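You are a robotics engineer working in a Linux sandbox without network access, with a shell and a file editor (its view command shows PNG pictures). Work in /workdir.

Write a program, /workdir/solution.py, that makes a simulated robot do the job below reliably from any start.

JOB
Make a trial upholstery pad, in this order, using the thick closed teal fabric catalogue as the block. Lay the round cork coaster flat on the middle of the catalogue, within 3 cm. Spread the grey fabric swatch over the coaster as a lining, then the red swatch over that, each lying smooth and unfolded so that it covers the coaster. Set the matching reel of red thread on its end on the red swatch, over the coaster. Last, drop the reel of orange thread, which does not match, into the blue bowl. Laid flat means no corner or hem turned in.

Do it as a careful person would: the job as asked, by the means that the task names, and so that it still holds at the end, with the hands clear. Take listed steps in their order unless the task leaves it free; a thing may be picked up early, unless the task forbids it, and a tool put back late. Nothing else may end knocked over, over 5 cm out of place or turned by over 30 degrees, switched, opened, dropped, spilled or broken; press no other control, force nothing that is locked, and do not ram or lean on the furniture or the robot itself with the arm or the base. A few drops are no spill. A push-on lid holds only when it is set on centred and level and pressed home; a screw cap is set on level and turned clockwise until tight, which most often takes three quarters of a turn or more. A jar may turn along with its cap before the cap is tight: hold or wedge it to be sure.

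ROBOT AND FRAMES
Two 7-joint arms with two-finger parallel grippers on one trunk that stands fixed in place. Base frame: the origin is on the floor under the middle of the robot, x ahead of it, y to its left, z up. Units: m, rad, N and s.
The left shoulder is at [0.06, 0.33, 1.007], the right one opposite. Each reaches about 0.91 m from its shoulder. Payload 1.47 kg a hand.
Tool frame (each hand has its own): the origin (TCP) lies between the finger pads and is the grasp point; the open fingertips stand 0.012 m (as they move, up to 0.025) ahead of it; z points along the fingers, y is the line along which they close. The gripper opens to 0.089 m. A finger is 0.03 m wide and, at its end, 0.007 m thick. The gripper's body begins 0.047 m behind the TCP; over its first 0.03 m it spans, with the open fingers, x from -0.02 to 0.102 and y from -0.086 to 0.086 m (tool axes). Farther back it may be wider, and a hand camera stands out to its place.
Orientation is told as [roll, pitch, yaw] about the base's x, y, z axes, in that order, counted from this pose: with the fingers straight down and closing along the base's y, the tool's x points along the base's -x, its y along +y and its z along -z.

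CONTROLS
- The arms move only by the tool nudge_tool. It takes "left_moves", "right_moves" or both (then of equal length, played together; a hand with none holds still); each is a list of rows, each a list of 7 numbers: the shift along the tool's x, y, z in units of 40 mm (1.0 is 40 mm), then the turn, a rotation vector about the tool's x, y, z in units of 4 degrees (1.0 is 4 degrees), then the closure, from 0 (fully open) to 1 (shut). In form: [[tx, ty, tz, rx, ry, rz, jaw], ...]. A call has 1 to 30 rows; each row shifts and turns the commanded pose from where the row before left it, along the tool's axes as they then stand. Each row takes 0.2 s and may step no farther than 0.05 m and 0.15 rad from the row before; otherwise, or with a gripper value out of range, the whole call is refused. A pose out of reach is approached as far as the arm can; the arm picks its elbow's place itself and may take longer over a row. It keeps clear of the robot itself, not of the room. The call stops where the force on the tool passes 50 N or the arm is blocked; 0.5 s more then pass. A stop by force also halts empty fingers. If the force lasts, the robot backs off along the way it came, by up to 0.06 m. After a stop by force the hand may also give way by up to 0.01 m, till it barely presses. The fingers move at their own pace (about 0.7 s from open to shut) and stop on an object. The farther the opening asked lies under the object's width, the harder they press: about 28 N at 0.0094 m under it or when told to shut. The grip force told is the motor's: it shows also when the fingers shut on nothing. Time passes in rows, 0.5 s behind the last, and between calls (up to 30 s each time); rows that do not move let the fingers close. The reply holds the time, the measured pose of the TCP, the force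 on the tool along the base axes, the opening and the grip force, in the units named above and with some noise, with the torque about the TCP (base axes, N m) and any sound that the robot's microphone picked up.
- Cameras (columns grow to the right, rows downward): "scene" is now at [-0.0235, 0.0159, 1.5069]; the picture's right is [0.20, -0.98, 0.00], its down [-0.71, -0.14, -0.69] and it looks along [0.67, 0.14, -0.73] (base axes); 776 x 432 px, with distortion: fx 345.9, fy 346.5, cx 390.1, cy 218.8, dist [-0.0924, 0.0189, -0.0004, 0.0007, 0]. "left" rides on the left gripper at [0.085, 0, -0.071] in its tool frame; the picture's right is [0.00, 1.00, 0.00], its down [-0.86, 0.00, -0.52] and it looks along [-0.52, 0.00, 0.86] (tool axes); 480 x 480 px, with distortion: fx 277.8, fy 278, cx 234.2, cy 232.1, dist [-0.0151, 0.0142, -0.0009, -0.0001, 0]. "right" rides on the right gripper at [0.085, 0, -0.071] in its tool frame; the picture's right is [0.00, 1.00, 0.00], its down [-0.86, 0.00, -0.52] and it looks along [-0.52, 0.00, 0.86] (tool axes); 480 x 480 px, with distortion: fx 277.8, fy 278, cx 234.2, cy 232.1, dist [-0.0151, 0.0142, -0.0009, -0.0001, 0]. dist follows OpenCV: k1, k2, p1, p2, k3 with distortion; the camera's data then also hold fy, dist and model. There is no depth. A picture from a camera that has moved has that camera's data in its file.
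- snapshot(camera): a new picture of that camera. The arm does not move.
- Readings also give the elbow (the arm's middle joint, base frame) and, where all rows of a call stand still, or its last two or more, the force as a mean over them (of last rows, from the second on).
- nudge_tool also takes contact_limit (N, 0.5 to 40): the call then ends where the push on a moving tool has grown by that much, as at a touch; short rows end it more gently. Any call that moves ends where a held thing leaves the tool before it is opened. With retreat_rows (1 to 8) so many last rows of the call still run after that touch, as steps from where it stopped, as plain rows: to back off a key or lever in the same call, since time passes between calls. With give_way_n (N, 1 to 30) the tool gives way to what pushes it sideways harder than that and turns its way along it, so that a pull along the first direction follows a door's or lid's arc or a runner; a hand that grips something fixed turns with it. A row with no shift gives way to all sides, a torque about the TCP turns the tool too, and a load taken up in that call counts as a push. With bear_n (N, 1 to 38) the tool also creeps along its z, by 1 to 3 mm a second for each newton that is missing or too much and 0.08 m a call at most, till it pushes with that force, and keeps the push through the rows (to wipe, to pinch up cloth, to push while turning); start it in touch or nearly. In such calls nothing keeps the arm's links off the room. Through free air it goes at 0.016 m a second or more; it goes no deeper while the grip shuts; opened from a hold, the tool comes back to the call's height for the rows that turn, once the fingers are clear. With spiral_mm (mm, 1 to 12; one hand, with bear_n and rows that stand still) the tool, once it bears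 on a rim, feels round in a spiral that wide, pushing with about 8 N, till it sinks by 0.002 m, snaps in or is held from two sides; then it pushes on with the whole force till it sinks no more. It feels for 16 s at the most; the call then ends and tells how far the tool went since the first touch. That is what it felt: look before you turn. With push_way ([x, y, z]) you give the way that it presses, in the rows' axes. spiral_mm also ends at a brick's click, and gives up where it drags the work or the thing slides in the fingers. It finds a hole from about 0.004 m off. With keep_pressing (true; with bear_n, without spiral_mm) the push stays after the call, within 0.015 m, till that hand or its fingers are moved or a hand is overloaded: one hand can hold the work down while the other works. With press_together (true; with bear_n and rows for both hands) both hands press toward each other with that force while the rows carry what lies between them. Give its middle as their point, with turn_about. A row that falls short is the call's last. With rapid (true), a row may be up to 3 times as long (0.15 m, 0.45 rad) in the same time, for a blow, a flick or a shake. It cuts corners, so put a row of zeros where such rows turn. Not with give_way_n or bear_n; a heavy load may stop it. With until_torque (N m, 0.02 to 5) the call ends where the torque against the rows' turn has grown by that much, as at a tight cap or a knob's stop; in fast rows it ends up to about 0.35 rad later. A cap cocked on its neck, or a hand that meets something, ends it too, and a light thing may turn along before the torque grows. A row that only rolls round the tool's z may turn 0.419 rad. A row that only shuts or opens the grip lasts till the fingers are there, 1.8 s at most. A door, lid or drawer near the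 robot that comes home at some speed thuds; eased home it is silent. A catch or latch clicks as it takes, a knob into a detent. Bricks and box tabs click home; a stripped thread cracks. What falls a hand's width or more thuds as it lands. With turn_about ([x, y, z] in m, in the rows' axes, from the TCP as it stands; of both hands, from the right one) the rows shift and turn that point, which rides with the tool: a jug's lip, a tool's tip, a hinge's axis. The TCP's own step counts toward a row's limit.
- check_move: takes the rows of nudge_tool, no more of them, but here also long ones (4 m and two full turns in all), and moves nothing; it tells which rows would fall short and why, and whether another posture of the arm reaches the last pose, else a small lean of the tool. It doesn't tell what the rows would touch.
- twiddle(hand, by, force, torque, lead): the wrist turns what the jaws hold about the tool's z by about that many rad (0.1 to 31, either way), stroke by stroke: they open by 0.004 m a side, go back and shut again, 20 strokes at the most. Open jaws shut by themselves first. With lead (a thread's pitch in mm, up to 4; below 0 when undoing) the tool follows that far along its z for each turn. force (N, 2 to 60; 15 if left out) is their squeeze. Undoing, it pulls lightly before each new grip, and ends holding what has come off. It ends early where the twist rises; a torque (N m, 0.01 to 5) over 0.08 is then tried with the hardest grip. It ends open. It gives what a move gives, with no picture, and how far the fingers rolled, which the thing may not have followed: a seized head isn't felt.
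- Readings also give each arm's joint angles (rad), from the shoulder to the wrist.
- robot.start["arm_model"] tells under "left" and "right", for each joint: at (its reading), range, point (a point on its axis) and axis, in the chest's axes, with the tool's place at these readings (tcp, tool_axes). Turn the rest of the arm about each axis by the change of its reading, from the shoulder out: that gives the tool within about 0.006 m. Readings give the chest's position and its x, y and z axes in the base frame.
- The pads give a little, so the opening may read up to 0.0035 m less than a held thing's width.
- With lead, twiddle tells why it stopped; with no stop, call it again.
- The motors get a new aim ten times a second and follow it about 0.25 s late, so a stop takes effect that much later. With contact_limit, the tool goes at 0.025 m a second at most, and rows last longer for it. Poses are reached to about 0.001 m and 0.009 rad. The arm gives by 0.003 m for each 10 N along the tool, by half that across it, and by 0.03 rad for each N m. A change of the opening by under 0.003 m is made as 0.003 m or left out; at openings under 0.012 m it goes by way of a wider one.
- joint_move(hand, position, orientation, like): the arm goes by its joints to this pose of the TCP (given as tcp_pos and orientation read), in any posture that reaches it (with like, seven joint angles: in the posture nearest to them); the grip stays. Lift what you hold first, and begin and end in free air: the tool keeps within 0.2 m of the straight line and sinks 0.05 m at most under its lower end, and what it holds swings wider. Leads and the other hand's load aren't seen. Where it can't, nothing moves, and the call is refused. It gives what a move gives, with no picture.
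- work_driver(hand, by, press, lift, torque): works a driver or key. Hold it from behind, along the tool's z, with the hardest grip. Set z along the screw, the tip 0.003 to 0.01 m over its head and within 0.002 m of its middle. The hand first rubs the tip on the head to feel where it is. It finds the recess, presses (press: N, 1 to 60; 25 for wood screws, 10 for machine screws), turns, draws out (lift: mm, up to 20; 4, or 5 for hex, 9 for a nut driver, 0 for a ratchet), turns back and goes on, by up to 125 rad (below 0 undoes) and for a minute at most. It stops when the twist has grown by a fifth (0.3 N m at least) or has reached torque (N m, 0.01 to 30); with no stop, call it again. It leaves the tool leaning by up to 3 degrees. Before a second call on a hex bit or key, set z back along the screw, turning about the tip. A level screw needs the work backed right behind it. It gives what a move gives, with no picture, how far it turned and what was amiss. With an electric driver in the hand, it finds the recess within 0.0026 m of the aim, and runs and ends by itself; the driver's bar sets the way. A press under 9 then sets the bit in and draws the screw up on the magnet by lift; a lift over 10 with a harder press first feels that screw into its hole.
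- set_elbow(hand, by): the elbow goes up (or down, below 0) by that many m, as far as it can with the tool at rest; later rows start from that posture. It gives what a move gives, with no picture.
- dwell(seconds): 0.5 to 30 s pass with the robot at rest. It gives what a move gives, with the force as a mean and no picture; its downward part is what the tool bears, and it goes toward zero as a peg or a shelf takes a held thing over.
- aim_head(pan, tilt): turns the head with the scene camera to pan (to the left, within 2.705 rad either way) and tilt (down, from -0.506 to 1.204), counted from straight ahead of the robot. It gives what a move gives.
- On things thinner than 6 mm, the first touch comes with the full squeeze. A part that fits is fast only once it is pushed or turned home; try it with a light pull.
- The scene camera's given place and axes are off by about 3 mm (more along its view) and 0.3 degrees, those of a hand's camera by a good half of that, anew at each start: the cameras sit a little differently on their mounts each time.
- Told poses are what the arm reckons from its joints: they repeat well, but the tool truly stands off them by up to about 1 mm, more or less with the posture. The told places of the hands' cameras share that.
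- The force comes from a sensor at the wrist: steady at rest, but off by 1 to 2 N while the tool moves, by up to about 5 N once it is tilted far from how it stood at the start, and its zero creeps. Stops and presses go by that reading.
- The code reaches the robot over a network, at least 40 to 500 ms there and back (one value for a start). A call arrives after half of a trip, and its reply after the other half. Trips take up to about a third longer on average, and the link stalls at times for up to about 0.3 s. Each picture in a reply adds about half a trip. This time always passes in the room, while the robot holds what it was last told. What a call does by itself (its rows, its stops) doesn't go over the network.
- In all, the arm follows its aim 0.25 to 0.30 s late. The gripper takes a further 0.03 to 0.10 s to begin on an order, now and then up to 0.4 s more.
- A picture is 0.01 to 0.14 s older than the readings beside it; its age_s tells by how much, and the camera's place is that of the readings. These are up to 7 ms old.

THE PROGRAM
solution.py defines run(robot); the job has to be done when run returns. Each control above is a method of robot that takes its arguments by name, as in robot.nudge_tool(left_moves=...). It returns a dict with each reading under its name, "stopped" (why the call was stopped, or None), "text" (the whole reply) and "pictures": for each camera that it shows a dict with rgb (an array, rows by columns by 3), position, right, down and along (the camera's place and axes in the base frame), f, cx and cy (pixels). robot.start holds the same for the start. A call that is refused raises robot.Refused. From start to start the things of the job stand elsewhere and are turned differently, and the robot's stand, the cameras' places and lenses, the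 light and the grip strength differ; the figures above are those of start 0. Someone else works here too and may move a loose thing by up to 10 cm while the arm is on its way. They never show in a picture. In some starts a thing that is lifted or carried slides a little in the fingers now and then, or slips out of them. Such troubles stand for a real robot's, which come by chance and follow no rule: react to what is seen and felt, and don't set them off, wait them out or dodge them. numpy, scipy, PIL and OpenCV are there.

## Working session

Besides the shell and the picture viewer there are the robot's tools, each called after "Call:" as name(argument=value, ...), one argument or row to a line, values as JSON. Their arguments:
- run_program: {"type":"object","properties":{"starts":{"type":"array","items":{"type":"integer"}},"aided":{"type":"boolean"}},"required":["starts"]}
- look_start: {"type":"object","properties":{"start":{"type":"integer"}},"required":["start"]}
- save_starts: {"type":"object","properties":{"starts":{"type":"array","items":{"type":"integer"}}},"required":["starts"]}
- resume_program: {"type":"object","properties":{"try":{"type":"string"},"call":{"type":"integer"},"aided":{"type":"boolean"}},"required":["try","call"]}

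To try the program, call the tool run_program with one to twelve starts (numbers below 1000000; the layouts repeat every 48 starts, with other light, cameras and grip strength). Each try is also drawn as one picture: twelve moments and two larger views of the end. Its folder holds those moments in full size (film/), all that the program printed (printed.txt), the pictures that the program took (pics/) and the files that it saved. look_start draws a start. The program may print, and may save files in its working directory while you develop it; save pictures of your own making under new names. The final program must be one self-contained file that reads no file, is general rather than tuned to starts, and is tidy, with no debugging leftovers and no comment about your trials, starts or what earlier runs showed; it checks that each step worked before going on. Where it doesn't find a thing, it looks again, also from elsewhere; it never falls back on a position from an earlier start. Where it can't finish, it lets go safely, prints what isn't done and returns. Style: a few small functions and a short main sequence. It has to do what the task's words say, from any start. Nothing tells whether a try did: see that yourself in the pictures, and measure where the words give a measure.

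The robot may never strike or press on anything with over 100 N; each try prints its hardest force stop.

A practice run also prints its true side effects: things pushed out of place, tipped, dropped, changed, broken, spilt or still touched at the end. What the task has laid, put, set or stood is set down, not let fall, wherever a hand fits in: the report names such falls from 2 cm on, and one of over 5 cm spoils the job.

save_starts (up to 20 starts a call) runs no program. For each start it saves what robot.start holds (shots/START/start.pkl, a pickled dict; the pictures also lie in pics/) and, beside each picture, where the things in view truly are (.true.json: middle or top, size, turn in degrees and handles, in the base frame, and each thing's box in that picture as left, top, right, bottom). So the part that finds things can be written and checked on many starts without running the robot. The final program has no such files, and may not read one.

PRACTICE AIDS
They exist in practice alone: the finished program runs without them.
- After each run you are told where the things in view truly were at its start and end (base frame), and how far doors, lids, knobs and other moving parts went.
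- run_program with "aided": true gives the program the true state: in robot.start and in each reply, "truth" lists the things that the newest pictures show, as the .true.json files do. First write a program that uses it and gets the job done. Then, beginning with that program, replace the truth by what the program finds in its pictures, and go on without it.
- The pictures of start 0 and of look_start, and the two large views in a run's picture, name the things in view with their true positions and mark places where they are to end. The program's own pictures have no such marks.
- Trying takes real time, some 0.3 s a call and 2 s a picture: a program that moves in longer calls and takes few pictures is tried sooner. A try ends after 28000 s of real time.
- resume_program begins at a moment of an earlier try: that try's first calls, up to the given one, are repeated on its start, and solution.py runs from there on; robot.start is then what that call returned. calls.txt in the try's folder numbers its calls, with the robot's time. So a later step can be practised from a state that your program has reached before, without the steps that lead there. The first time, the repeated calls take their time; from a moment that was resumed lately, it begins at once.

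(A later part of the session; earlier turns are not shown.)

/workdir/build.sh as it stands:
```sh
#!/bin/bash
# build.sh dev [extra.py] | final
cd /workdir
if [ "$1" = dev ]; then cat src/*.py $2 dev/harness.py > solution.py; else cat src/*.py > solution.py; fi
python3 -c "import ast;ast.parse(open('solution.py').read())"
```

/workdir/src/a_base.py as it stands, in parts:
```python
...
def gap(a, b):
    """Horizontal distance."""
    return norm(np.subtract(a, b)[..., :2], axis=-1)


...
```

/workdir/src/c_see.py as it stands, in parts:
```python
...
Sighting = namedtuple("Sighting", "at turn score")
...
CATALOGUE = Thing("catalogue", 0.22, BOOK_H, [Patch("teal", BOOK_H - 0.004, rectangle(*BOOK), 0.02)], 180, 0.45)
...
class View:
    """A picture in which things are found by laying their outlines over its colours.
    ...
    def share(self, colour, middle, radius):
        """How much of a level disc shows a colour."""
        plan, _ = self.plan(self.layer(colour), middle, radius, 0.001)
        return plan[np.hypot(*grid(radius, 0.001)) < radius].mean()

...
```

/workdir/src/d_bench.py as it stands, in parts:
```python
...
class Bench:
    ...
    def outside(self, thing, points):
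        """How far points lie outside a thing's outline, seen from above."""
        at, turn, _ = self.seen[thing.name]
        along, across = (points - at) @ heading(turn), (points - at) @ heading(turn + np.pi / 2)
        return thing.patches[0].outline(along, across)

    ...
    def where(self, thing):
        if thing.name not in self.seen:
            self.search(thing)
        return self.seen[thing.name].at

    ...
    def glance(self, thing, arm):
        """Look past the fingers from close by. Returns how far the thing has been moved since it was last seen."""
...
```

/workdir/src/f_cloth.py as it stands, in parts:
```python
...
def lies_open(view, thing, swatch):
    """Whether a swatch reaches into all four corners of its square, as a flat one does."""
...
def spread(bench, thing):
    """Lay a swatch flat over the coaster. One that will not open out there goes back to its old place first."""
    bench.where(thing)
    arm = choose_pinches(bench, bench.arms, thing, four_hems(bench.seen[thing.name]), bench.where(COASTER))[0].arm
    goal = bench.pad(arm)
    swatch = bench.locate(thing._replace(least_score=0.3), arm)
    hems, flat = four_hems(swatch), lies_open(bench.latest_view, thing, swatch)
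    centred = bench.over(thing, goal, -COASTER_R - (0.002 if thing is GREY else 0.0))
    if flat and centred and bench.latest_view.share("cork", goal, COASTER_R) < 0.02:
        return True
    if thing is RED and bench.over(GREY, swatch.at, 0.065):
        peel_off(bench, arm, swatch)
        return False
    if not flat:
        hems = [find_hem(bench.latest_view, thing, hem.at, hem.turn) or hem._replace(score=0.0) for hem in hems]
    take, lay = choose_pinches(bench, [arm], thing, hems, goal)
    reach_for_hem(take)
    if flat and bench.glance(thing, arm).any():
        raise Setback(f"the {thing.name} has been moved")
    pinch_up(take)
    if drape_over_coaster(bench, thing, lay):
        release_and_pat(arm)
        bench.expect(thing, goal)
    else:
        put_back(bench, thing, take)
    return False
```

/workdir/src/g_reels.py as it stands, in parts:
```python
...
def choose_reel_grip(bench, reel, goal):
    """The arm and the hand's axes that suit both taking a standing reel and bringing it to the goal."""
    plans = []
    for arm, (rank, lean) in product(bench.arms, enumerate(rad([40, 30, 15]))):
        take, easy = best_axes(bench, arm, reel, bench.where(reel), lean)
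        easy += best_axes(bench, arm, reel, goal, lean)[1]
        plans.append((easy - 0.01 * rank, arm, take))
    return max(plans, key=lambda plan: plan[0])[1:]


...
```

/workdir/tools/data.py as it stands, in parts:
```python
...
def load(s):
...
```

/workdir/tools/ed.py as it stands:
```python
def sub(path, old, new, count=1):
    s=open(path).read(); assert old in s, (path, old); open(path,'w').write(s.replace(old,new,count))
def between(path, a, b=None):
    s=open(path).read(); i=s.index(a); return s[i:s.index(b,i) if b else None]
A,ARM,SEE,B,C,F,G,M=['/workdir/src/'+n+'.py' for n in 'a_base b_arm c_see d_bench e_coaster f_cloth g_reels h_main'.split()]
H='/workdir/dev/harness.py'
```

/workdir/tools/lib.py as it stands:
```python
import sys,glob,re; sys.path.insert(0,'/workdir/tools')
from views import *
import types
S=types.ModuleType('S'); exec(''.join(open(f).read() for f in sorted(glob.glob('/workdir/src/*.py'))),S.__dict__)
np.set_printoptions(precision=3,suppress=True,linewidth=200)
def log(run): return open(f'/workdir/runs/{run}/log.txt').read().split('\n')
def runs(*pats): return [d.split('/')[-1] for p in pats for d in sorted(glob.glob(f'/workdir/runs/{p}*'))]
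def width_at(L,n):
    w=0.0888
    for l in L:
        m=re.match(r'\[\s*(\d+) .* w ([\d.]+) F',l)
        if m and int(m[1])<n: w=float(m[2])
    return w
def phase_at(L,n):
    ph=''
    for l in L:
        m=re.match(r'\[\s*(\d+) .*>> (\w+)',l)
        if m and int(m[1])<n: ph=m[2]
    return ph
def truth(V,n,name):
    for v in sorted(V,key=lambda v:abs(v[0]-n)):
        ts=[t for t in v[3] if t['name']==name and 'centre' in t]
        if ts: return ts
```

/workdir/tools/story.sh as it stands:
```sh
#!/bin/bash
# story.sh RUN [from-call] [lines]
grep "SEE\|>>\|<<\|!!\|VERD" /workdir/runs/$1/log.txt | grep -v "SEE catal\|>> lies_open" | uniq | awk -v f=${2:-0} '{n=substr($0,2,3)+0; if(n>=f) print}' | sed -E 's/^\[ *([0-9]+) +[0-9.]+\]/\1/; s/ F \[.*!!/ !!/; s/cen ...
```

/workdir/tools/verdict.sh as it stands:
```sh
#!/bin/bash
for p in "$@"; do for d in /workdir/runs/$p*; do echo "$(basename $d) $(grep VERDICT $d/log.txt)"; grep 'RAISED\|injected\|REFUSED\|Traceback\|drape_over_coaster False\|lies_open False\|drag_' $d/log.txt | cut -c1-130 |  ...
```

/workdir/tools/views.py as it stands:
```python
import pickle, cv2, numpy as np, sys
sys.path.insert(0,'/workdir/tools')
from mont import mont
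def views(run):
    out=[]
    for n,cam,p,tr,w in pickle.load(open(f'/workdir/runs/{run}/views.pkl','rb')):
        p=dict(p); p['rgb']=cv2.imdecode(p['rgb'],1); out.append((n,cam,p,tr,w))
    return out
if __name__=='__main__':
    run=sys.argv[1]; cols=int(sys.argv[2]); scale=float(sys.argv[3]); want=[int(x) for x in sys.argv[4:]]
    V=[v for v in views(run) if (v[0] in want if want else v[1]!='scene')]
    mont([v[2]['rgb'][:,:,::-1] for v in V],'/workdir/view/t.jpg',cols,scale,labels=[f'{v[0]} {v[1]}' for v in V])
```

```bash
cd /workdir && cat > /tmp/o7.py <<'P'
import sys; sys.path.insert(0,'/workdir/tools')
from lib import *
import pickle
C=pickle.load(open('/tmp/opencases.pkl','rb'))
vals=[]
for run,n,v,col,at,turn,o,res in C:
    view=S.View(v[2],0.0888)
    th=S.RED if col=='red' else S.GREY
    ok=S.lies_open(view,th,S.Sighting(at,turn,1))
    cs=[t for t in v[3] if t['name']=='coaster']
    bk=[t for t in v[3] if t['name']=='fabric catalogue']
    sh=None
    if at[2]>0.76 and bk:
        g=np.array((cs or bk)[0].get('centre',(cs or bk)[0].get('top'))); g[2]=0.784
        if S.gap(g,at)<0.03: sh=round(float(view.share('cork',g,0.05)),3); vals.append(sh)
    if str(ok)!=res or (sh or 0)>0.003: print(run,n,col,o,res,'->',ok,sh)
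print(len(vals),np.percentile(vals,[50,90,95,100]))
P
python3 /tmp/o7.py
```

```text
025_start16 126 red 0.95 False -> True None
028_start29 192 grey 0.95 False -> False 0.845
028_start29 211 grey 0.95 False -> True None
028_start30 135 grey 0.95 False -> True None
028_start32 190 grey 0.81 False -> True 0.155
028_start34 199 red 0.98 False -> True None
028_start34 222 red 0.98 False -> True 0.0
028_start34 242 red 0.98 False -> True None
028_start34 285 red 0.98 False -> True None
028_start34 324 grey 1.0 True -> True 0.004
028_start34 328 red 0.99 False -> True None
028_start34 353 red 0.98 False -> True 0.0
028_start34 369 grey 1.0 True -> True 0.012
028_start34 397 red 0.98 False -> True None
68 [0.    0.    0.004 0.845]
```

```bash
cd /workdir && for a in "025_start16 126" "028_start29 211" "028_start30 135" "028_start32 190" "028_start34 179" "028_start34 199"; do set -- $a; grep "^\[ *$2 " runs/$1/log.txt | grep SEE | head -2 | tail -1 | cut -c1-150; done; cat runs/02[0-7]*/log.txt | grep -B1 ">> lies_open" | grep "SEE .* swatch" | grep " 0.75 \]" | awk '{print $(NF-0)}' >/dev/null; cat runs/02[0-7]*/log.txt | grep -B1 ">> lies_open" | grep "SEE .* swatch" | grep "0.75 \]" | sed -E 's/.*SEE (\w+) swatch ([0-9.]+).*/\1 \2/' | sort | uniq -c | awk '{printf "%s:%s(%s) ",$2,$3,$1}'
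```

```text
[126  239.4] SEE red swatch 0.67 ok [ 0.641 -0.123  0.75 ] 31 err [-2. -0.] centre=[0.643, -0.123, 0.765] lies_open=0.95 top_z=0.788
[211  446.3] SEE grey swatch 0.61 ok [ 0.62  -0.03   0.778] 36 err [-11. -10.] centre=[0.631, -0.02, 0.777] lies_open=0.95 top_z=0.786
[135  297.1] SEE grey swatch 0.71 ok [0.637 0.031 0.778] 6 err [-1. -4.] centre=[0.638, 0.035, 0.779] lies_open=0.95 top_z=0.791
[190  380.6] SEE grey swatch 0.56 ok [0.531 0.073 0.778] 11 err [-12. -17.] centre=[0.543, 0.09, 0.785] lies_open=0.81 top_z=0.793
[179  321.3] SEE red swatch 0.69 ok [ 0.69  -0.121  0.75 ] 38 err [0. 5.] centre=[0.69, -0.126, 0.769] lies_open=0.95 top_z=0.787
[199  358.4] SEE red swatch 0.66 ok [ 0.789 -0.121  0.75 ] 34 err [-4. -1.] centre=[0.793, -0.12, 0.753] lies_open=0.98 top_z=0.764
grey:0.50(1) grey:0.89(1) grey:0.92(2) grey:0.93(1) grey:0.94(5) grey:0.95(6) grey:0.96(7) grey:0.97(1) red:0.67(1) red:0.71(1) red:0.73(3) red:0.74(1) red:0.75(4) red:0.76(4) red:0.77(1) red:0.78(1) red:0.79(4) red:0.80(1) red:0.81(3) 
```

```bash
cd /workdir && python3 - <<'P'
import sys; sys.path.insert(0,'tools')
from ed import *
sub(F,'''    if not flat:
        hems =''','''    level = flat and abs(bench.outside(CATALOGUE, swatch.at)) > 0.06
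    if not level:
        hems =''')
sub(F,'''    if flat and bench.glance(thing, arm).any():''','''    if level and bench.glance(thing, arm).any():''')
sub(G,'''        plans.append((easy - 0.01 * rank, arm, take))''','''        plans.append((easy - 0.01 * rank - 0.03 * gap(bench.where(reel), arm.shoulder), arm, take))''')
P
python3 tools/plancheck.py | cut -d'|' -f1,4,5 | cut -c1-100 | grep "|l"; ./build.sh dev
```

```text
15 push |l (61, 40)16 -0.01 -0.00 |l (-9, 40)-17 0.00 -0.02 0.3
17 push |r (-9, 40)49 -0.00 -0.00 |l (-37, 40)-48 0.00 -0.02 0.3
```

Call:
run_program(
  starts=[36,37,38,40,41,42,43,45,46,65],
  aided=true,
)

```text
start 36: the program ran to its end; ended at 331 s after 147 calls; force stops 0; side effects: none; picture: runs/029_start36/film.png
truly, at the start (base frame, m): coaster middle [0.457, 0.42, 0.753], turned 0.0 degrees; fabric catalogue middle [0.467, 0.145, 0.764], turned 102.0 degrees; fabric swatch middle [0.746, 0.139, 0.751], its own corners [[0.679, 0.203, 0.751], [0.683, 0.074, 0.751], [0.812, 0.076, 0.751], [0.808, 0.205, 0.751]], 100% lying open; coaster top [0.457, 0.42, 0.756], turned 0.0 degrees; fabric swatch middle [0.746, -0.021, 0.751], its own corners [[0.684, 0.047, 0.752], [0.678, -0.082, 0.751], [0.807, -0.089, 0.751], [0.813, 0.04, 0.751]], 100% lying open; thread spool middle [0.624, -0.071, 0.771], turned 162.0 degrees; thread spool middle [0.574, -0.127, 0.771], turned -162.0 degrees; slop bowl middle [0.513, -0.284, 0.793], turned -114.0 degrees; fabric catalogue cover middle [0.464, 0.144, 0.776], turned to -0.0 degrees (shut 0.0, open 178.0); spare sofa leg middle [0.75, -0.21, 0.879], turned -86.0 degrees
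truly, at the end (base frame, m): fabric catalogue middle [0.467, 0.145, 0.764], turned 102.0 degrees; fabric swatch middle [0.469, 0.139, 0.783], its own corners [[0.391, 0.186, 0.779], [0.424, 0.061, 0.779], [0.548, 0.094, 0.779], [0.51, 0.217, 0.779]], 100% lying open; coaster top [0.468, 0.139, 0.784], turned 27.0 degrees; fabric swatch middle [0.475, 0.139, 0.785], its own corners [[0.392, 0.176, 0.781], [0.44, 0.056, 0.78], [0.557, 0.1, 0.78], [0.511, 0.221, 0.781]], 100% lying open; thread spool middle [0.467, 0.144, 0.808], turned -144.0 degrees; thread spool middle [0.514, -0.284, 0.777], turned 176.0 degrees; slop bowl middle [0.513, -0.284, 0.793], turned -114.0 degrees
truly, parts that move: fabric catalogue cover turns from 0 (shut) to 178 (open) degrees: -0 at the start, -0 to -0 on the way, -0 at the end; sewing drawer slides from 0 (shut) to 320 (open) mm: 0 at the start, 0 to 0 on the way, 0 at the end; sticky lint roll turns from 0 (shut) to 360 (open) degrees: -0 at the start, -0 to -0 on the way, -0 at the end; dial turns from 0 (shut) to 355 (open) degrees: 0 at the start, 0 to 0 on the way, 0 at the end; linen drawer slides from 0 (shut) to 320 (open) mm: 0 at the start, 0 to 0 on the way, 0 at the end

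start 37: the program ran to its end; ended at 355 s after 163 calls; force stops 0; side effects: none; picture: runs/029_start37/film.png
truly, at the start (base frame, m): coaster middle [0.626, 0.381, 0.753], turned 128.0 degrees; fabric catalogue middle [0.562, 0.062, 0.764], turned 74.0 degrees; fabric swatch middle [0.796, 0.089, 0.751], its own corners [[0.729, 0.153, 0.751], [0.733, 0.024, 0.751], [0.862, 0.026, 0.751], [0.858, 0.155, 0.751]], 100% lying open; coaster top [0.626, 0.381, 0.756], turned 128.0 degrees; fabric swatch middle [0.796, -0.071, 0.751], its own corners [[0.734, -0.003, 0.752], [0.728, -0.132, 0.751], [0.857, -0.139, 0.751], [0.863, -0.01, 0.751]], 100% lying open; thread spool middle [0.702, -0.259, 0.771], turned 39.0 degrees; thread spool middle [0.453, -0.156, 0.771], turned 18.0 degrees; slop bowl middle [0.599, -0.47, 0.793], turned -110.0 degrees; fabric catalogue cover middle [0.559, 0.063, 0.776], turned to -0.0 degrees (shut 0.0, open 178.0)
truly, at the end (base frame, m): fabric catalogue middle [0.562, 0.062, 0.764], turned 74.0 degrees; fabric swatch middle [0.569, 0.063, 0.783], its own corners [[0.528, 0.145, 0.779], [0.488, 0.022, 0.779], [0.611, -0.018, 0.779], [0.647, 0.106, 0.779]], 100% lying open; coaster top [0.567, 0.063, 0.784], turned 152.0 degrees; fabric swatch middle [0.572, 0.064, 0.785], its own corners [[0.496, 0.012, 0.78], [0.623, -0.008, 0.78], [0.647, 0.113, 0.779], [0.521, 0.139, 0.78]], 100% lying open; thread spool middle [0.568, 0.063, 0.808], turned 71.0 degrees; thread spool middle [0.61, -0.474, 0.777], turned 0.0 degrees; slop bowl middle [0.599, -0.47, 0.793], turned -110.0 degrees
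truly, parts that move: fabric catalogue cover turns from 0 (shut) to 178 (open) degrees: -0 at the start, -0 to -0 on the way, -0 at the end; sewing drawer slides from 0 (shut) to 320 (open) mm: 0 at the start, 0 to 0 on the way, 0 at the end; sticky lint roll turns from 0 (shut) to 360 (open) degrees: -0 at the start, -0 to -0 on the way, -0 at the end; dial turns from 0 (shut) to 355 (open) degrees: 0 at the start, 0 to 0 on the way, 0 at the end; linen drawer slides from 0 (shut) to 320 (open) mm: 0 at the start, 0 to 0 on the way, 0 at the end

start 38: the program ran to its end; ended at 875 s after 432 calls; force stops 0; side effects: none; picture: runs/029_start38/film.png
truly, at the start (base frame, m): coaster middle [0.549, 0.273, 0.753], turned -179.0 degrees; fabric catalogue middle [0.611, -0.1, 0.764], turned -102.0 degrees; fabric swatch middle [0.796, 0.089, 0.751], its own corners [[0.729, 0.153, 0.751], [0.733, 0.024, 0.751], [0.862, 0.026, 0.751], [0.858, 0.155, 0.751]], 100% lying open; coaster top [0.549, 0.273, 0.756], turned -179.0 degrees; fabric swatch middle [0.796, -0.071, 0.751], its own corners [[0.734, -0.003, 0.752], [0.728, -0.132, 0.751], [0.857, -0.139, 0.751], [0.863, -0.01, 0.751]], 100% lying open; thread spool middle [0.455, -0.384, 0.771], turned -57.0 degrees; thread spool middle [0.504, -0.294, 0.771], turned 36.0 degrees; slop bowl middle [0.566, -0.558, 0.793], turned 100.0 degrees; fabric catalogue cover middle [0.614, -0.101, 0.776], turned to -0.0 degrees (shut 0.0, open 178.0); spare sofa leg middle [0.8, -0.26, 0.879], turned -86.0 degrees
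truly, at the end (base frame, m): coaster middle [0.613, -0.108, 0.781], turned -137.0 degrees; fabric catalogue middle [0.611, -0.1, 0.764], turned -102.0 degrees; fabric swatch middle [0.605, -0.129, 0.788], its own corners [[0.529, -0.165, 0.779], [0.654, -0.195, 0.779], [0.669, -0.132, 0.786], [0.548, -0.096, 0.784]], 72% lying open; coaster top [0.613, -0.108, 0.784], turned -137.0 degrees; fabric swatch middle [0.796, -0.071, 0.751], its own corners [[0.734, -0.003, 0.752], [0.728, -0.132, 0.751], [0.857, -0.139, 0.751], [0.863, -0.01, 0.751]], 100% lying open; thread spool middle [0.455, -0.384, 0.771], turned -57.0 degrees; thread spool middle [0.504, -0.294, 0.771], turned 36.0 degrees; slop bowl middle [0.566, -0.558, 0.793], turned 100.0 degrees
truly, parts that move: fabric catalogue cover turns from 0 (shut) to 178 (open) degrees: -0 at the start, -0 to -0 on the way, -0 at the end; sewing drawer slides from 0 (shut) to 320 (open) mm: 0 at the start, 0 to 0 on the way, 0 at the end; sticky lint roll turns from 0 (shut) to 360 (open) degrees: -0 at the start, -0 to -0 on the way, -0 at the end; dial turns from 0 (shut) to 355 (open) degrees: 0 at the start, 0 to 0 on the way, 0 at the end
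Stopped: the grey swatch does not come to its place. Not done: spread the grey swatch; spread the red swatch; stand the red reel on the pad; drop the orange reel into the bowl.

start 40: the program ran to its end; ended at 287 s after 144 calls; force stops 0; side effects: none; picture: runs/029_start40/film.png
truly, at the start (base frame, m): coaster middle [0.584, 0.34, 0.753], turned 86.0 degrees; fabric catalogue middle [0.565, 0.04, 0.764], turned 94.0 degrees; fabric swatch middle [0.846, 0.139, 0.751], its own corners [[0.779, 0.203, 0.751], [0.783, 0.074, 0.751], [0.912, 0.076, 0.751], [0.908, 0.205, 0.751]], 100% lying open; coaster top [0.584, 0.34, 0.756], turned 86.0 degrees; fabric swatch middle [0.846, -0.021, 0.751], its own corners [[0.784, 0.047, 0.752], [0.778, -0.082, 0.751], [0.907, -0.089, 0.751], [0.913, 0.04, 0.751]], 100% lying open; thread spool middle [0.556, -0.334, 0.771], turned 6.0 degrees; thread spool middle [0.507, -0.202, 0.771], turned -49.0 degrees; slop bowl middle [0.6, -0.526, 0.793], turned -93.0 degrees; fabric catalogue cover middle [0.561, 0.04, 0.776], turned to -0.0 degrees (shut 0.0, open 178.0)
truly, at the end (base frame, m): fabric catalogue middle [0.565, 0.04, 0.764], turned 94.0 degrees; fabric swatch middle [0.571, 0.038, 0.783], its own corners [[0.491, 0.08, 0.779], [0.532, -0.043, 0.779], [0.654, 0.0, 0.779], [0.603, 0.119, 0.779]], 100% lying open; coaster top [0.57, 0.038, 0.784], turned 102.0 degrees; fabric swatch middle [0.566, 0.039, 0.786], its own corners [[0.495, 0.096, 0.781], [0.511, -0.032, 0.779], [0.635, -0.019, 0.779], [0.621, 0.109, 0.779]], 100% lying open; thread spool middle [0.569, 0.039, 0.808], turned 42.0 degrees; thread spool middle [0.599, -0.526, 0.777], turned -80.0 degrees; slop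 bowl middle [0.6, -0.526, 0.793], turned -93.0 degrees
truly, parts that move: fabric catalogue cover turns from 0 (shut) to 178 (open) degrees: -0 at the start, -0 to -0 on the way, -0 at the end; sewing drawer slides from 0 (shut) to 320 (open) mm: 0 at the start, 0 to 0 on the way, 0 at the end; sticky lint roll turns from 0 (shut) to 360 (open) degrees: -0 at the start, -0 to -0 on the way, -0 at the end; dial turns from 0 (shut) to 355 (open) degrees: 0 at the start, 0 to 0 on the way, 0 at the end; linen drawer slides from 0 (shut) to 320 (open) mm: 0 at the start, 0 to 0 on the way, 0 at the end; iron heat dial turns from 0 (shut) to 270 (open) degrees: 0 at the start, 0 to 0 on the way, 0 at the end

start 41: the program ran to its end; ended at 368 s after 162 calls; force stops 0; side effects: none; picture: runs/029_start41/film.png
truly, at the start (base frame, m): coaster middle [0.566, 0.283, 0.753], turned 98.0 degrees; fabric catalogue middle [0.544, -0.049, 0.764], turned 95.0 degrees; fabric swatch middle [0.746, 0.039, 0.751], its own corners [[0.679, 0.103, 0.751], [0.683, -0.026, 0.751], [0.812, -0.024, 0.751], [0.808, 0.105, 0.751]], 100% lying open; coaster top [0.566, 0.283, 0.756], turned 98.0 degrees; fabric swatch middle [0.746, -0.121, 0.751], its own corners [[0.684, -0.053, 0.752], [0.678, -0.182, 0.751], [0.807, -0.189, 0.751], [0.813, -0.06, 0.751]], 100% lying open; thread spool middle [0.423, -0.465, 0.771], turned 27.0 degrees; thread spool middle [0.542, -0.268, 0.771], turned -109.0 degrees; slop bowl middle [0.557, -0.474, 0.793], turned 86.0 degrees; fabric catalogue cover middle [0.541, -0.049, 0.776], turned to -0.0 degrees (shut 0.0, open 178.0); spare sofa leg middle [0.75, -0.31, 0.879], turned -86.0 degrees
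truly, at the end (base frame, m): coaster middle [0.546, -0.052, 0.781], turned 117.0 degrees; fabric catalogue middle [0.544, -0.049, 0.764], turned 95.0 degrees; fabric swatch middle [0.542, -0.05, 0.783], its own corners [[0.46, -0.01, 0.779], [0.505, -0.131, 0.779], [0.622, -0.093, 0.779], [0.582, 0.03, 0.779]], 100% lying open; coaster top [0.546, -0.052, 0.784], turned 117.0 degrees; fabric swatch middle [0.547, -0.055, 0.785], its own corners [[0.481, 0.009, 0.781], [0.487, -0.12, 0.779], [0.61, -0.118, 0.779], [0.609, 0.01, 0.779]], 100% lying open; thread spool middle [0.546, -0.051, 0.808], turned 49.0 degrees; thread spool middle [0.558, -0.471, 0.777], turned -77.0 degrees; slop bowl middle [0.557, -0.474, 0.793], turned 86.0 degrees
truly, parts that move: fabric catalogue cover turns from 0 (shut) to 178 (open) degrees: -0 at the start, -0 to -0 on the way, -0 at the end; sewing drawer slides from 0 (shut) to 320 (open) mm: 0 at the start, 0 to 0 on the way, 0 at the end; sticky lint roll turns from 0 (shut) to 360 (open) degrees: -0 at the start, -0 to -0 on the way, -0 at the end; dial turns from 0 (shut) to 355 (open) degrees: 0 at the start, 0 to 0 on the way, 0 at the end; linen drawer slides from 0 (shut) to 320 (open) mm: 0 at the start, 0 to 0 on the way, 0 at the end

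start 42: the program ran to its end; ended at 328 s after 180 calls; force stops 0; side effects: none; picture: runs/029_start42/film.png
truly, at the start (base frame, m): coaster middle [0.588, 0.15, 0.753], turned 100.0 degrees; fabric catalogue middle [0.668, -0.096, 0.764], turned 100.0 degrees; fabric swatch middle [0.846, 0.089, 0.751], its own corners [[0.779, 0.153, 0.751], [0.783, 0.024, 0.751], [0.912, 0.026, 0.751], [0.908, 0.155, 0.751]], 100% lying open; coaster top [0.588, 0.15, 0.756], turned 100.0 degrees; fabric swatch middle [0.846, -0.071, 0.751], its own corners [[0.784, -0.003, 0.752], [0.778, -0.132, 0.751], [0.907, -0.139, 0.751], [0.913, -0.01, 0.751]], 100% lying open; thread spool middle [0.507, -0.142, 0.771], turned -145.0 degrees; thread spool middle [0.59, -0.3, 0.771], turned 14.0 degrees; slop bowl middle [0.618, -0.493, 0.793], turned -122.0 degrees; fabric catalogue cover middle [0.665, -0.096, 0.776], turned to -0.0 degrees (shut 0.0, open 178.0)
truly, at the end (base frame, m): fabric catalogue middle [0.668, -0.096, 0.764], turned 100.0 degrees; fabric swatch middle [0.668, -0.102, 0.783], its own corners [[0.729, -0.034, 0.779], [0.6, -0.043, 0.779], [0.61, -0.172, 0.779], [0.739, -0.158, 0.779]], 100% lying open; coaster top [0.671, -0.099, 0.784], turned 134.0 degrees; fabric swatch middle [0.669, -0.097, 0.785], its own corners [[0.592, -0.046, 0.781], [0.619, -0.172, 0.781], [0.741, -0.15, 0.781], [0.719, -0.023, 0.779]], 100% lying open; thread spool middle [0.668, -0.097, 0.808], turned -146.0 degrees; thread spool middle [0.619, -0.493, 0.777], turned -7.0 degrees; slop bowl middle [0.618, -0.493, 0.793], turned -122.0 degrees
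truly, parts that move: fabric catalogue cover turns from 0 (shut) to 178 (open) degrees: -0 at the start, -0 to -0 on the way, -0 at the end; sewing drawer slides from 0 (shut) to 320 (open) mm: 0 at the start, 0 to 0 on the way, 0 at the end; sticky lint roll turns from 0 (shut) to 360 (open) degrees: -0 at the start, -0 to -0 on the way, -0 at the end; dial turns from 0 (shut) to 355 (open) degrees: 0 at the start, 0 to 0 on the way, 0 at the end; linen drawer slides from 0 (shut) to 320 (open) mm: 0 at the start, 0 to 0 on the way, 0 at the end

start 43: the program ran to its end; ended at 262 s after 150 calls; force stops 0; side effects: none; picture: runs/029_start43/film.png
truly, at the start (base frame, m): coaster middle [0.593, 0.403, 0.753], turned -115.0 degrees; fabric catalogue middle [0.474, 0.008, 0.764], turned 88.0 degrees; fabric swatch middle [0.746, 0.089, 0.751], its own corners [[0.679, 0.153, 0.751], [0.683, 0.024, 0.751], [0.812, 0.026, 0.751], [0.808, 0.155, 0.751]], 100% lying open; coaster top [0.593, 0.403, 0.756], turned -115.0 degrees; fabric swatch middle [0.746, -0.071, 0.751], its own corners [[0.684, -0.002, 0.752], [0.678, -0.132, 0.751], [0.807, -0.139, 0.751], [0.813, -0.009, 0.751]], 100% lying open; thread spool middle [0.54, -0.273, 0.771], turned 9.0 degrees; thread spool middle [0.45, -0.333, 0.771], turned 21.0 degrees; slop bowl middle [0.535, -0.466, 0.793], turned -145.0 degrees; fabric catalogue cover middle [0.471, 0.008, 0.776], turned to -0.0 degrees (shut 0.0, open 178.0); spare sofa leg middle [0.75, -0.26, 0.879], turned -86.0 degrees; spare corner block middle [0.75, -0.26, 0.769], turned -86.0 degrees
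truly, at the end (base frame, m): fabric catalogue middle [0.474, 0.008, 0.764], turned 88.0 degrees; fabric swatch middle [0.476, 0.012, 0.783], its own corners [[0.402, 0.067, 0.779], [0.422, -0.06, 0.779], [0.55, -0.041, 0.779], [0.527, 0.086, 0.779]], 100% lying open; coaster top [0.476, 0.01, 0.784], turned -94.0 degrees; fabric swatch middle [0.475, 0.009, 0.785], its own corners [[0.411, 0.075, 0.781], [0.412, -0.055, 0.779], [0.536, -0.058, 0.779], [0.54, 0.071, 0.779]], 100% lying open; thread spool middle [0.475, 0.011, 0.808], turned 57.0 degrees; thread spool middle [0.533, -0.466, 0.777], turned -27.0 degrees; slop bowl middle [0.535, -0.466, 0.793], turned -145.0 degrees
truly, parts that move: fabric catalogue cover turns from 0 (shut) to 178 (open) degrees: -0 at the start, -0 to -0 on the way, -0 at the end; sewing drawer slides from 0 (shut) to 320 (open) mm: 0 at the start, 0 to 0 on the way, 0 at the end; sticky lint roll turns from 0 (shut) to 360 (open) degrees: -0 at the start, -0 to -0 on the way, -0 at the end; dial turns from 0 (shut) to 355 (open) degrees: 0 at the start, 0 to 0 on the way, 0 at the end; linen drawer slides from 0 (shut) to 320 (open) mm: 0 at the start, 0 to 0 on the way, 0 at the end

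start 45: the program ran to its end; ended at 285 s after 143 calls; force stops 0; side effects: none; picture: runs/029_start45/film.png
truly, at the start (base frame, m): coaster middle [0.536, 0.292, 0.753], turned -14.0 degrees; fabric catalogue middle [0.526, -0.057, 0.764], turned -31.0 degrees; fabric swatch middle [0.746, 0.039, 0.751], its own corners [[0.679, 0.103, 0.751], [0.683, -0.026, 0.751], [0.812, -0.024, 0.751], [0.808, 0.105, 0.751]], 100% lying open; coaster top [0.536, 0.292, 0.756], turned -14.0 degrees; fabric swatch middle [0.746, -0.121, 0.751], its own corners [[0.684, -0.052, 0.752], [0.678, -0.182, 0.751], [0.807, -0.189, 0.751], [0.813, -0.059, 0.751]], 100% lying open; thread spool middle [0.525, -0.237, 0.771], turned -43.0 degrees; thread spool middle [0.415, -0.315, 0.771], turned -160.0 degrees; slop bowl middle [0.481, -0.65, 0.793], turned 23.0 degrees; fabric catalogue cover middle [0.528, -0.054, 0.776], turned to -0.0 degrees (shut 0.0, open 178.0)
truly, at the end (base frame, m): fabric catalogue middle [0.526, -0.057, 0.764], turned -31.0 degrees; fabric swatch middle [0.526, -0.061, 0.783], its own corners [[0.512, 0.029, 0.779], [0.438, -0.077, 0.779], [0.543, -0.151, 0.779], [0.614, -0.043, 0.779]], 100% lying open; coaster top [0.526, -0.061, 0.784], turned 8.0 degrees; fabric swatch middle [0.519, -0.058, 0.785], its own corners [[0.435, -0.096, 0.779], [0.557, -0.137, 0.78], [0.601, -0.025, 0.779], [0.483, 0.024, 0.779]], 100% lying open; thread spool middle [0.525, -0.063, 0.808], turned -25.0 degrees; thread spool middle [0.48, -0.648, 0.777], turned -152.0 degrees; slop bowl middle [0.481, -0.65, 0.793], turned 23.0 degrees
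truly, parts that move: fabric catalogue cover turns from 0 (shut) to 178 (open) degrees: -0 at the start, -0 to -0 on the way, -0 at the end; sewing drawer slides from 0 (shut) to 320 (open) mm: 0 at the start, 0 to 0 on the way, 0 at the end; sticky lint roll turns from 0 (shut) to 360 (open) degrees: -0 at the start, -0 to -0 on the way, -0 at the end; dial turns from 0 (shut) to 355 (open) degrees: 0 at the start, 0 to 0 on the way, 0 at the end; linen drawer slides from 0 (shut) to 320 (open) mm: 0 at the start, 0 to 0 on the way, 0 at the end; iron heat dial turns from 0 (shut) to 270 (open) degrees: 0 at the start, 0 to 0 on the way, 0 at the end

start 46: the program ran to its end; ended at 293 s after 147 calls; force stops 0; side effects: none; picture: runs/029_start46/film.png
truly, at the start (base frame, m): coaster middle [0.646, 0.266, 0.753], turned -22.0 degrees; fabric catalogue middle [0.537, -0.013, 0.764], turned -65.0 degrees; fabric swatch middle [0.796, 0.039, 0.751], its own corners [[0.729, 0.103, 0.751], [0.733, -0.026, 0.751], [0.862, -0.024, 0.751], [0.858, 0.105, 0.751]], 100% lying open; coaster top [0.646, 0.266, 0.756], turned -22.0 degrees; fabric swatch middle [0.796, -0.121, 0.751], its own corners [[0.734, -0.053, 0.752], [0.728, -0.182, 0.751], [0.857, -0.189, 0.751], [0.863, -0.06, 0.751]], 100% lying open; thread spool middle [0.456, -0.237, 0.771], turned -36.0 degrees; thread spool middle [0.697, -0.103, 0.771], turned -146.0 degrees; slop bowl middle [0.558, -0.522, 0.793], turned -120.0 degrees; fabric catalogue cover middle [0.54, -0.011, 0.776], turned to -0.0 degrees (shut 0.0, open 178.0); spare sofa leg middle [0.8, -0.31, 0.879], turned -86.0 degrees
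truly, at the end (base frame, m): fabric catalogue middle [0.537, -0.013, 0.764], turned -65.0 degrees; fabric swatch middle [0.542, -0.01, 0.783], its own corners [[0.575, 0.075, 0.779], [0.457, 0.022, 0.779], [0.51, -0.096, 0.779], [0.626, -0.04, 0.779]], 100% lying open; coaster top [0.541, -0.012, 0.784], turned -6.0 degrees; fabric swatch middle [0.548, -0.01, 0.785], its own corners [[0.457, 0.002, 0.78], [0.537, -0.099, 0.779], [0.637, -0.025, 0.779], [0.561, 0.079, 0.78]], 100% lying open; thread spool middle [0.543, -0.009, 0.808], turned -30.0 degrees; thread spool middle [0.56, -0.522, 0.777], turned -125.0 degrees; slop bowl middle [0.558, -0.522, 0.793], turned -120.0 degrees
truly, parts that move: fabric catalogue cover turns from 0 (shut) to 178 (open) degrees: -0 at the start, -0 to -0 on the way, -0 at the end; sewing drawer slides from 0 (shut) to 320 (open) mm: 0 at the start, 0 to 0 on the way, 0 at the end; sticky lint roll turns from 0 (shut) to 360 (open) degrees: -0 at the start, -0 to -0 on the way, -0 at the end; dial turns from 0 (shut) to 355 (open) degrees: 0 at the start, 0 to 0 on the way, 0 at the end; linen drawer slides from 0 (shut) to 320 (open) mm: 0 at the start, 0 to 0 on the way, 0 at the end

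start 65: the program ran to its end; ended at 320 s after 152 calls; force stops 0; side effects: none; picture: runs/029_start65/film.png
truly, at the start (base frame, m): coaster middle [0.631, 0.46, 0.753], turned -89.0 degrees; fabric catalogue middle [0.582, 0.278, 0.764], turned -3.0 degrees; fabric swatch middle [0.796, 0.139, 0.751], its own corners [[0.729, 0.203, 0.751], [0.733, 0.074, 0.751], [0.862, 0.076, 0.751], [0.858, 0.205, 0.751]], 100% lying open; coaster top [0.631, 0.46, 0.756], turned -89.0 degrees; fabric swatch middle [0.796, -0.021, 0.751], its own corners [[0.734, 0.047, 0.752], [0.728, -0.082, 0.751], [0.857, -0.089, 0.751], [0.863, 0.04, 0.751]], 100% lying open; thread spool middle [0.592, -0.128, 0.771], turned 96.0 degrees; thread spool middle [0.472, 0.014, 0.771], turned 7.0 degrees; slop bowl middle [0.602, -0.279, 0.793], turned -146.0 degrees
truly, at the end (base frame, m): fabric catalogue middle [0.582, 0.278, 0.764], turned -3.0 degrees; fabric swatch middle [0.591, 0.276, 0.783], its own corners [[0.519, 0.334, 0.779], [0.535, 0.205, 0.779], [0.66, 0.217, 0.779], [0.647, 0.346, 0.779]], 100% lying open; coaster top [0.589, 0.277, 0.784], turned -64.0 degrees; fabric swatch middle [0.586, 0.281, 0.785], its own corners [[0.535, 0.357, 0.779], [0.513, 0.23, 0.779], [0.638, 0.207, 0.78], [0.658, 0.335, 0.779]], 100% lying open; thread spool middle [0.59, 0.275, 0.808], turned 119.0 degrees; thread spool middle [0.604, -0.278, 0.777], turned -4.0 degrees; slop bowl middle [0.602, -0.279, 0.793], turned -146.0 degrees
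truly, parts that move: fabric catalogue cover turns from 0 (shut) to 178 (open) degrees: -0 at the start, -0 to -0 on the way, -0 at the end; sticky lint roll turns from 0 (shut) to 360 (open) degrees: -0 at the start, -0 to -0 on the way, -0 at the end; sewing drawer slides from 0 (shut) to 320 (open) mm: 0 at the start, 0 to 0 on the way, 0 at the end; dial turns from 0 (shut) to 355 (open) degrees: 0 at the start, 0 to 0 on the way, 0 at the end
```

```bash
cd /workdir && tools/verdict.sh 029 | grep -v "^      " ; tools/verdict.sh 029_start37 029_start41 029_start42| grep "^     "; tools/story.sh 029_start38 55 110
```

```text
029_start36 [147  329.7] VERDICT GOOD coaster 6 | margin 12 open 1.0 top 0.789 | margin 7 open 1.0 top 0.79 | reel 5 tilt 1 | bowl 1 | setbacks 0 slips 0 drapes 3 pinches 2
029_start37 [163  354.7] VERDICT GOOD coaster 5 | margin 12 open 1.0 top 0.786 | margin 10 open 1.0 top 0.792 | reel 1 tilt 0 | bowl 12 | setbacks 2 slips 0 drapes 4 pinches 2
029_start38 [432  874.9] VERDICT BAD coaster 8 | margin -43 open 0.72 top 0.807 | reel 216 tilt 0 | bowl 206 | setbacks 1 slips 0 drapes 34 pinches 16
029_start40 [144  286.2] VERDICT GOOD coaster 5 | margin 12 open 1.0 top 0.79 | margin 8 open 1.0 top 0.791 | reel 1 tilt 1 | bowl 1 | setbacks 0 slips 0 drapes 3 pinches 2
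029_start41 [162  367.4] VERDICT GOOD coaster 4 | margin 10 open 1.0 top 0.789 | margin 12 open 1.0 top 0.793 | reel 1 tilt 0 | bowl 3 | setbacks 2 slips 0 drapes 3 pinches 2
029_start42 [180  327.8] VERDICT GOOD coaster 4 | margin 11 open 1.0 top 0.789 | margin 10 open 1.0 top 0.792 | reel 4 tilt 0 | bowl 1 | setbacks 1 slips 0 drapes 4 pinches 2
029_start43 [150  262.0] VERDICT GOOD coaster 3 | margin 11 open 1.0 top 0.786 | margin 12 open 1.0 top 0.791 | reel 1 tilt 0 | bowl 2 | setbacks 0 slips 0 drapes 3 pinches 2
029_start45 [143  285.0] VERDICT GOOD coaster 4 | margin 13 open 1.0 top 0.789 | margin 7 open 1.0 top 0.793 | reel 2 tilt 0 | bowl 2 | setbacks 0 slips 0 drapes 3 pinches 2
029_start46 [147  292.6] VERDICT GOOD coaster 4 | margin 12 open 1.0 top 0.788 | margin 7 open 1.0 top 0.79 | reel 4 tilt 0 | bowl 2 | setbacks 0 slips 0 drapes 3 pinches 2
029_start65 [152  319.7] VERDICT GOOD coaster 7 | margin 12 open 1.0 top 0.788 | margin 9 open 1.0 top 0.791 | reel 2 tilt 0 | bowl 2 | setbacks 0 slips 0 drapes 3 pinches 2
      [138  303.6] << RAISED grasp Setback('the reel was missed')
      [138  303.6] << RAISED take_reel Setback('the reel was missed')
      [129  295.4] << RAISED grasp Setback('the reel was missed')
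      [129  295.4] << RAISED take_reel Setback('the reel was missed')
      [ 38   80.3] << RAISED push_coaster Setback('the fingers came down on something')
57 SEE grey swatch 0.62 ok [ 0.642 -0.108  0.778] 267 err [ 9. -0.] [0.633, -0.108, 0.787] o0.85 t0.8
58 >> drape 
61 SEE grey swatch 0.61 ok [ 0.614 -0.106  0.778] 269 err [19. -6.] [0.595, -0.1, 0.787] o0.77 t0.799
62 >> drape 
65 SEE grey swatch 0.61 ok [ 0.608 -0.099  0.778] 269 err [19. -7.] [0.589, -0.092, 0.787] o0.75 t0.8
65 << drape_over_coaster True
65 >> release_and_pat 
75 SEE grey swatch 0.69 ok [ 0.603 -0.103  0.778] 9 err [ 6. -1.] [0.597, -0.102, 0.788] o0.84 t0.804
75 << lies_open False
75 SEE grey swatch 0.84 ok [ 0.583 -0.105  0.778] -1 err [-14.  -3.] [0.597, -0.102, 0.788] o0.84 t0.804
75 SEE grey swatch 0.79 ok [ 0.603 -0.103  0.778] 100 err [ 6. -1.] [0.597, -0.102, 0.788] o0.84 t0.804
75 SEE grey swatch 0.95 ok [ 0.603 -0.103  0.778] 188 err [ 6. -1.] [0.597, -0.102, 0.788] o0.84 t0.804
75 SEE grey swatch 0.63 ok [ 0.607 -0.098  0.778] 243 err [10.  4.] [0.597, -0.102, 0.788] o0.84 t0.804
75 >> reach_for_hem 
77 >> pinch_up 
79 >> drape_over_coaster 
81 >> drape 
84 SEE grey swatch 0.58 ok [ 0.615 -0.061  0.778] 263 err [ 6. 19.] [0.609, -0.08, 0.792] o0.53 t0.822
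85 >> drape 
88 SEE grey swatch 0.62 ok [ 0.609 -0.104  0.778] 258 err [ 7. 16.] [0.602, -0.12, 0.791] o0.59 t0.824
89 >> drape 
92 SEE grey swatch 0.63 ok [ 0.609 -0.103  0.778] 258 err [ 6. 12.] [0.603, -0.115, 0.791] o0.64 t0.822
92 << drape_over_coaster True
92 >> release_and_pat 
104 SEE grey swatch 0.58 ok [ 0.595 -0.162  0.778] -15 err [ -3. -29.] [0.598, -0.133, 0.789] o0.75 t0.807
106 SEE grey swatch 0.59 ok [ 0.597 -0.159  0.778] -16 err [ -1. -26.] [0.598, -0.133, 0.789] o0.75 t0.807
106 << lies_open False
106 SEE grey swatch 0.60 ok [ 0.608 -0.12   0.778] -16 err [10. 13.] [0.598, -0.133, 0.789] o0.75 t0.807
106 SEE grey swatch 0.87 ok [ 0.597 -0.159  0.778] 74 err [ -1. -26.] [0.598, -0.133, 0.789] o0.75 t0.807
106 SEE grey swatch 0.63 ok [ 0.597 -0.158  0.778] 165 err [ -1. -25.] [0.598, -0.133, 0.789] o0.75 t0.807
106 SEE grey swatch 0.94 ok [ 0.6   -0.124  0.778] 262 err [2. 9.] [0.598, -0.133, 0.789] o0.75 t0.807
106 >> reach_for_hem 
108 >> pinch_up 
110 >> drape_over_coaster 
112 >> drape 
115 SEE grey swatch 0.64 ok [ 0.614 -0.064  0.778] 271 err [ 1. 15.] [0.613, -0.079, 0.791] o0.59 t0.816
116 >> drape 
119 SEE grey swatch 0.63 ok [ 0.613 -0.099  0.778] 271 err [ 2. 15.] [0.611, -0.114, 0.791] o0.59 t0.816
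119 << drape_over_coaster True
119 >> release_and_pat 
129 SEE grey swatch 0.60 ok [ 0.613 -0.113  0.778] -6 err [3. 8.] [0.61, -0.121, 0.789] o0.75 t0.808
129 << lies_open False
129 SEE grey swatch 0.61 ok [ 0.618 -0.108  0.778] -13 err [ 8. 13.] [0.61, -0.121, 0.789] o0.75 t0.808
129 SEE grey swatch 0.89 ok [ 0.609 -0.149  0.778] 79 err [ -1. -28.] [0.61, -0.121, 0.789] o0.75 t0.808
129 SEE grey swatch 0.67 ok [ 0.613 -0.115  0.778] 172 err [3. 6.] [0.61, -0.121, 0.789] o0.75 t0.808
129 SEE grey swatch 0.95 ok [ 0.61  -0.112  0.778] 266 err [0. 9.] [0.61, -0.121, 0.789] o0.75 t0.808
129 >> reach_for_hem 
131 >> pinch_up 
133 >> drape_over_coaster 
135 >> drape 
138 SEE grey swatch 0.62 ok [ 0.617 -0.062  0.778] 265 err [ 4. 15.] [0.613, -0.077, 0.789] o0.61 t0.813
139 >> drape 
142 SEE grey swatch 0.62 ok [ 0.61  -0.098  0.778] 267 err [ 2. 17.] [0.608, -0.115, 0.79] o0.6 t0.814
142 << drape_over_coaster True
142 >> release_and_pat 
152 SEE grey swatch 0.58 ok [ 0.608 -0.115  0.778] -12 err [ 5. 10.] [0.603, -0.125, 0.788] o0.74 t0.804
152 << lies_open False
152 SEE grey swatch 0.61 ok [ 0.603 -0.114  0.778] -61 err [-0. 11.] [0.603, -0.125, 0.788] o0.74 t0.804
152 SEE grey swatch 0.89 ok [ 0.598 -0.154  0.778] 72 err [ -5. -29.] [0.603, -0.125, 0.788] o0.74 t0.804
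152 SEE grey swatch 0.65 ok [ 0.608 -0.119  0.778] 166 err [5. 6.] [0.603, -0.125, 0.788] o0.74 t0.804
152 SEE grey swatch 0.93 ok [ 0.605 -0.115  0.778] 259 err [ 2. 10.] [0.603, -0.125, 0.788] o0.74 t0.804
152 >> reach_for_hem 
154 >> pinch_up 
156 >> drape_over_coaster 
158 >> drape 
161 SEE grey swatch 0.61 ok [ 0.618 -0.063  0.778] 263 err [ 5. 16.] [0.613, -0.079, 0.789] o0.61 t0.815
162 >> drape 
165 SEE grey swatch 0.61 ok [ 0.612 -0.098  0.778] 264 err [ 5. 16.] [0.607, -0.114, 0.79] o0.6 t0.815
165 << drape_over_coaster True
165 >> release_and_pat 
175 SEE grey swatch 0.58 ok [ 0.607 -0.114  0.778] -14 err [ 4. 11.] [0.603, -0.125, 0.788] o0.73 t0.805
175 << lies_open False
175 SEE grey swatch 0.60 ok [ 0.615 -0.109  0.778] -24 err [12. 16.] [0.603, -0.125, 0.788] o0.73 t0.805
175 SEE grey swatch 0.89 ok [ 0.597 -0.153  0.778] 70 err [ -6. -28.] [0.603, -0.125, 0.788] o0.73 t0.805
175 SEE grey swatch 0.65 ok [ 0.608 -0.118  0.778] 164 err [5. 7.] [0.603, -0.125, 0.788] o0.73 t0.805
175 SEE grey swatch 0.93 ok [ 0.605 -0.114  0.778] 257 err [ 2. 11.] [0.603, -0.125, 0.788] o0.73 t0.805
175 >> reach_for_hem 
177 >> pinch_up 
179 >> drape_over_coaster 
181 >> drape 
184 SEE grey swatch 0.60 ok [ 0.615 -0.063  0.778] 263 err [ 3. 16.] [0.612, -0.079, 0.789] o0.6 t0.814
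185 >> drape 
188 SEE grey swatch 0.60 ok [ 0.612 -0.098  0.778] 265 err [ 4. 17.] [0.608, -0.115, 0.789] o0.59 t0.814
188 << drape_over_coaster True
188 >> release_and_pat 
198 SEE grey swatch 0.57 ok [ 0.609 -0.117  0.778] -14 err [ 5. 10.] [0.604, -0.127, 0.788] o0.73 t0.805
198 << lies_open False
198 SEE grey swatch 0.59 ok [ 0.615 -0.112  0.778] -23 err [11. 15.] [0.604, -0.127, 0.788] o0.73 t0.805
198 SEE grey swatch 0.89 ok [ 0.598 -0.155  0.778] 70 err [ -6. -28.] [0.604, -0.127, 0.788] o0.73 t0.805
198 SEE grey swatch 0.64 ok [ 0.609 -0.119  0.778] 164 err [5. 8.] [0.604, -0.127, 0.788] o0.73 t0.805
198 SEE grey swatch 0.92 ok [ 0.607 -0.117  0.778] 256 err [ 3. 10.] [0.604, -0.127, 0.788] o0.73 t0.805
198 >> reach_for_hem 
200 >> pinch_up 
202 >> drape_over_coaster 
204 >> drape 
207 SEE grey swatch 0.62 ok [ 0.614 -0.063  0.778] 269 err [ 1. 17.] [0.613, -0.08, 0.789] o0.59 t0.816
208 >> drape 
211 SEE grey swatch 0.62 ok [ 0.61  -0.098  0.778] 271 err [ 0. 17.] [0.61, -0.115, 0.789] o0.59 t0.816
211 << drape_over_coaster True
211 >> release_and_pat 
223 SEE grey swatch 0.58 ok [ 0.61  -0.117  0.778] -9 err [ 4. 10.] [0.606, -0.127, 0.788] o0.73 t0.805
223 << lies_open False
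223 SEE grey swatch 0.61 ok [ 0.618 -0.112  0.778] -20 err [12. 15.] [0.606, -0.127, 0.788] o0.73 t0.805
223 SEE grey swatch 0.89 ok [ 0.604 -0.157  0.778] 76 err [ -2. -30.] [0.606, -0.127, 0.788] o0.73 t0.805
223 SEE grey swatch 0.65 ok [ 0.61  -0.119  0.778] 169 err [4. 8.] [0.606, -0.127, 0.788] o0.73 t0.805
223 SEE grey swatch 0.94 ok [ 0.608 -0.117  0.778] 261 err [ 2. 10.] [0.606, -0.127, 0.788] o0.73 t0.805
223 >> reach_for_hem 
225 >> pinch_up 
227 >> drape_over_coaster 
229 >> drape 
```

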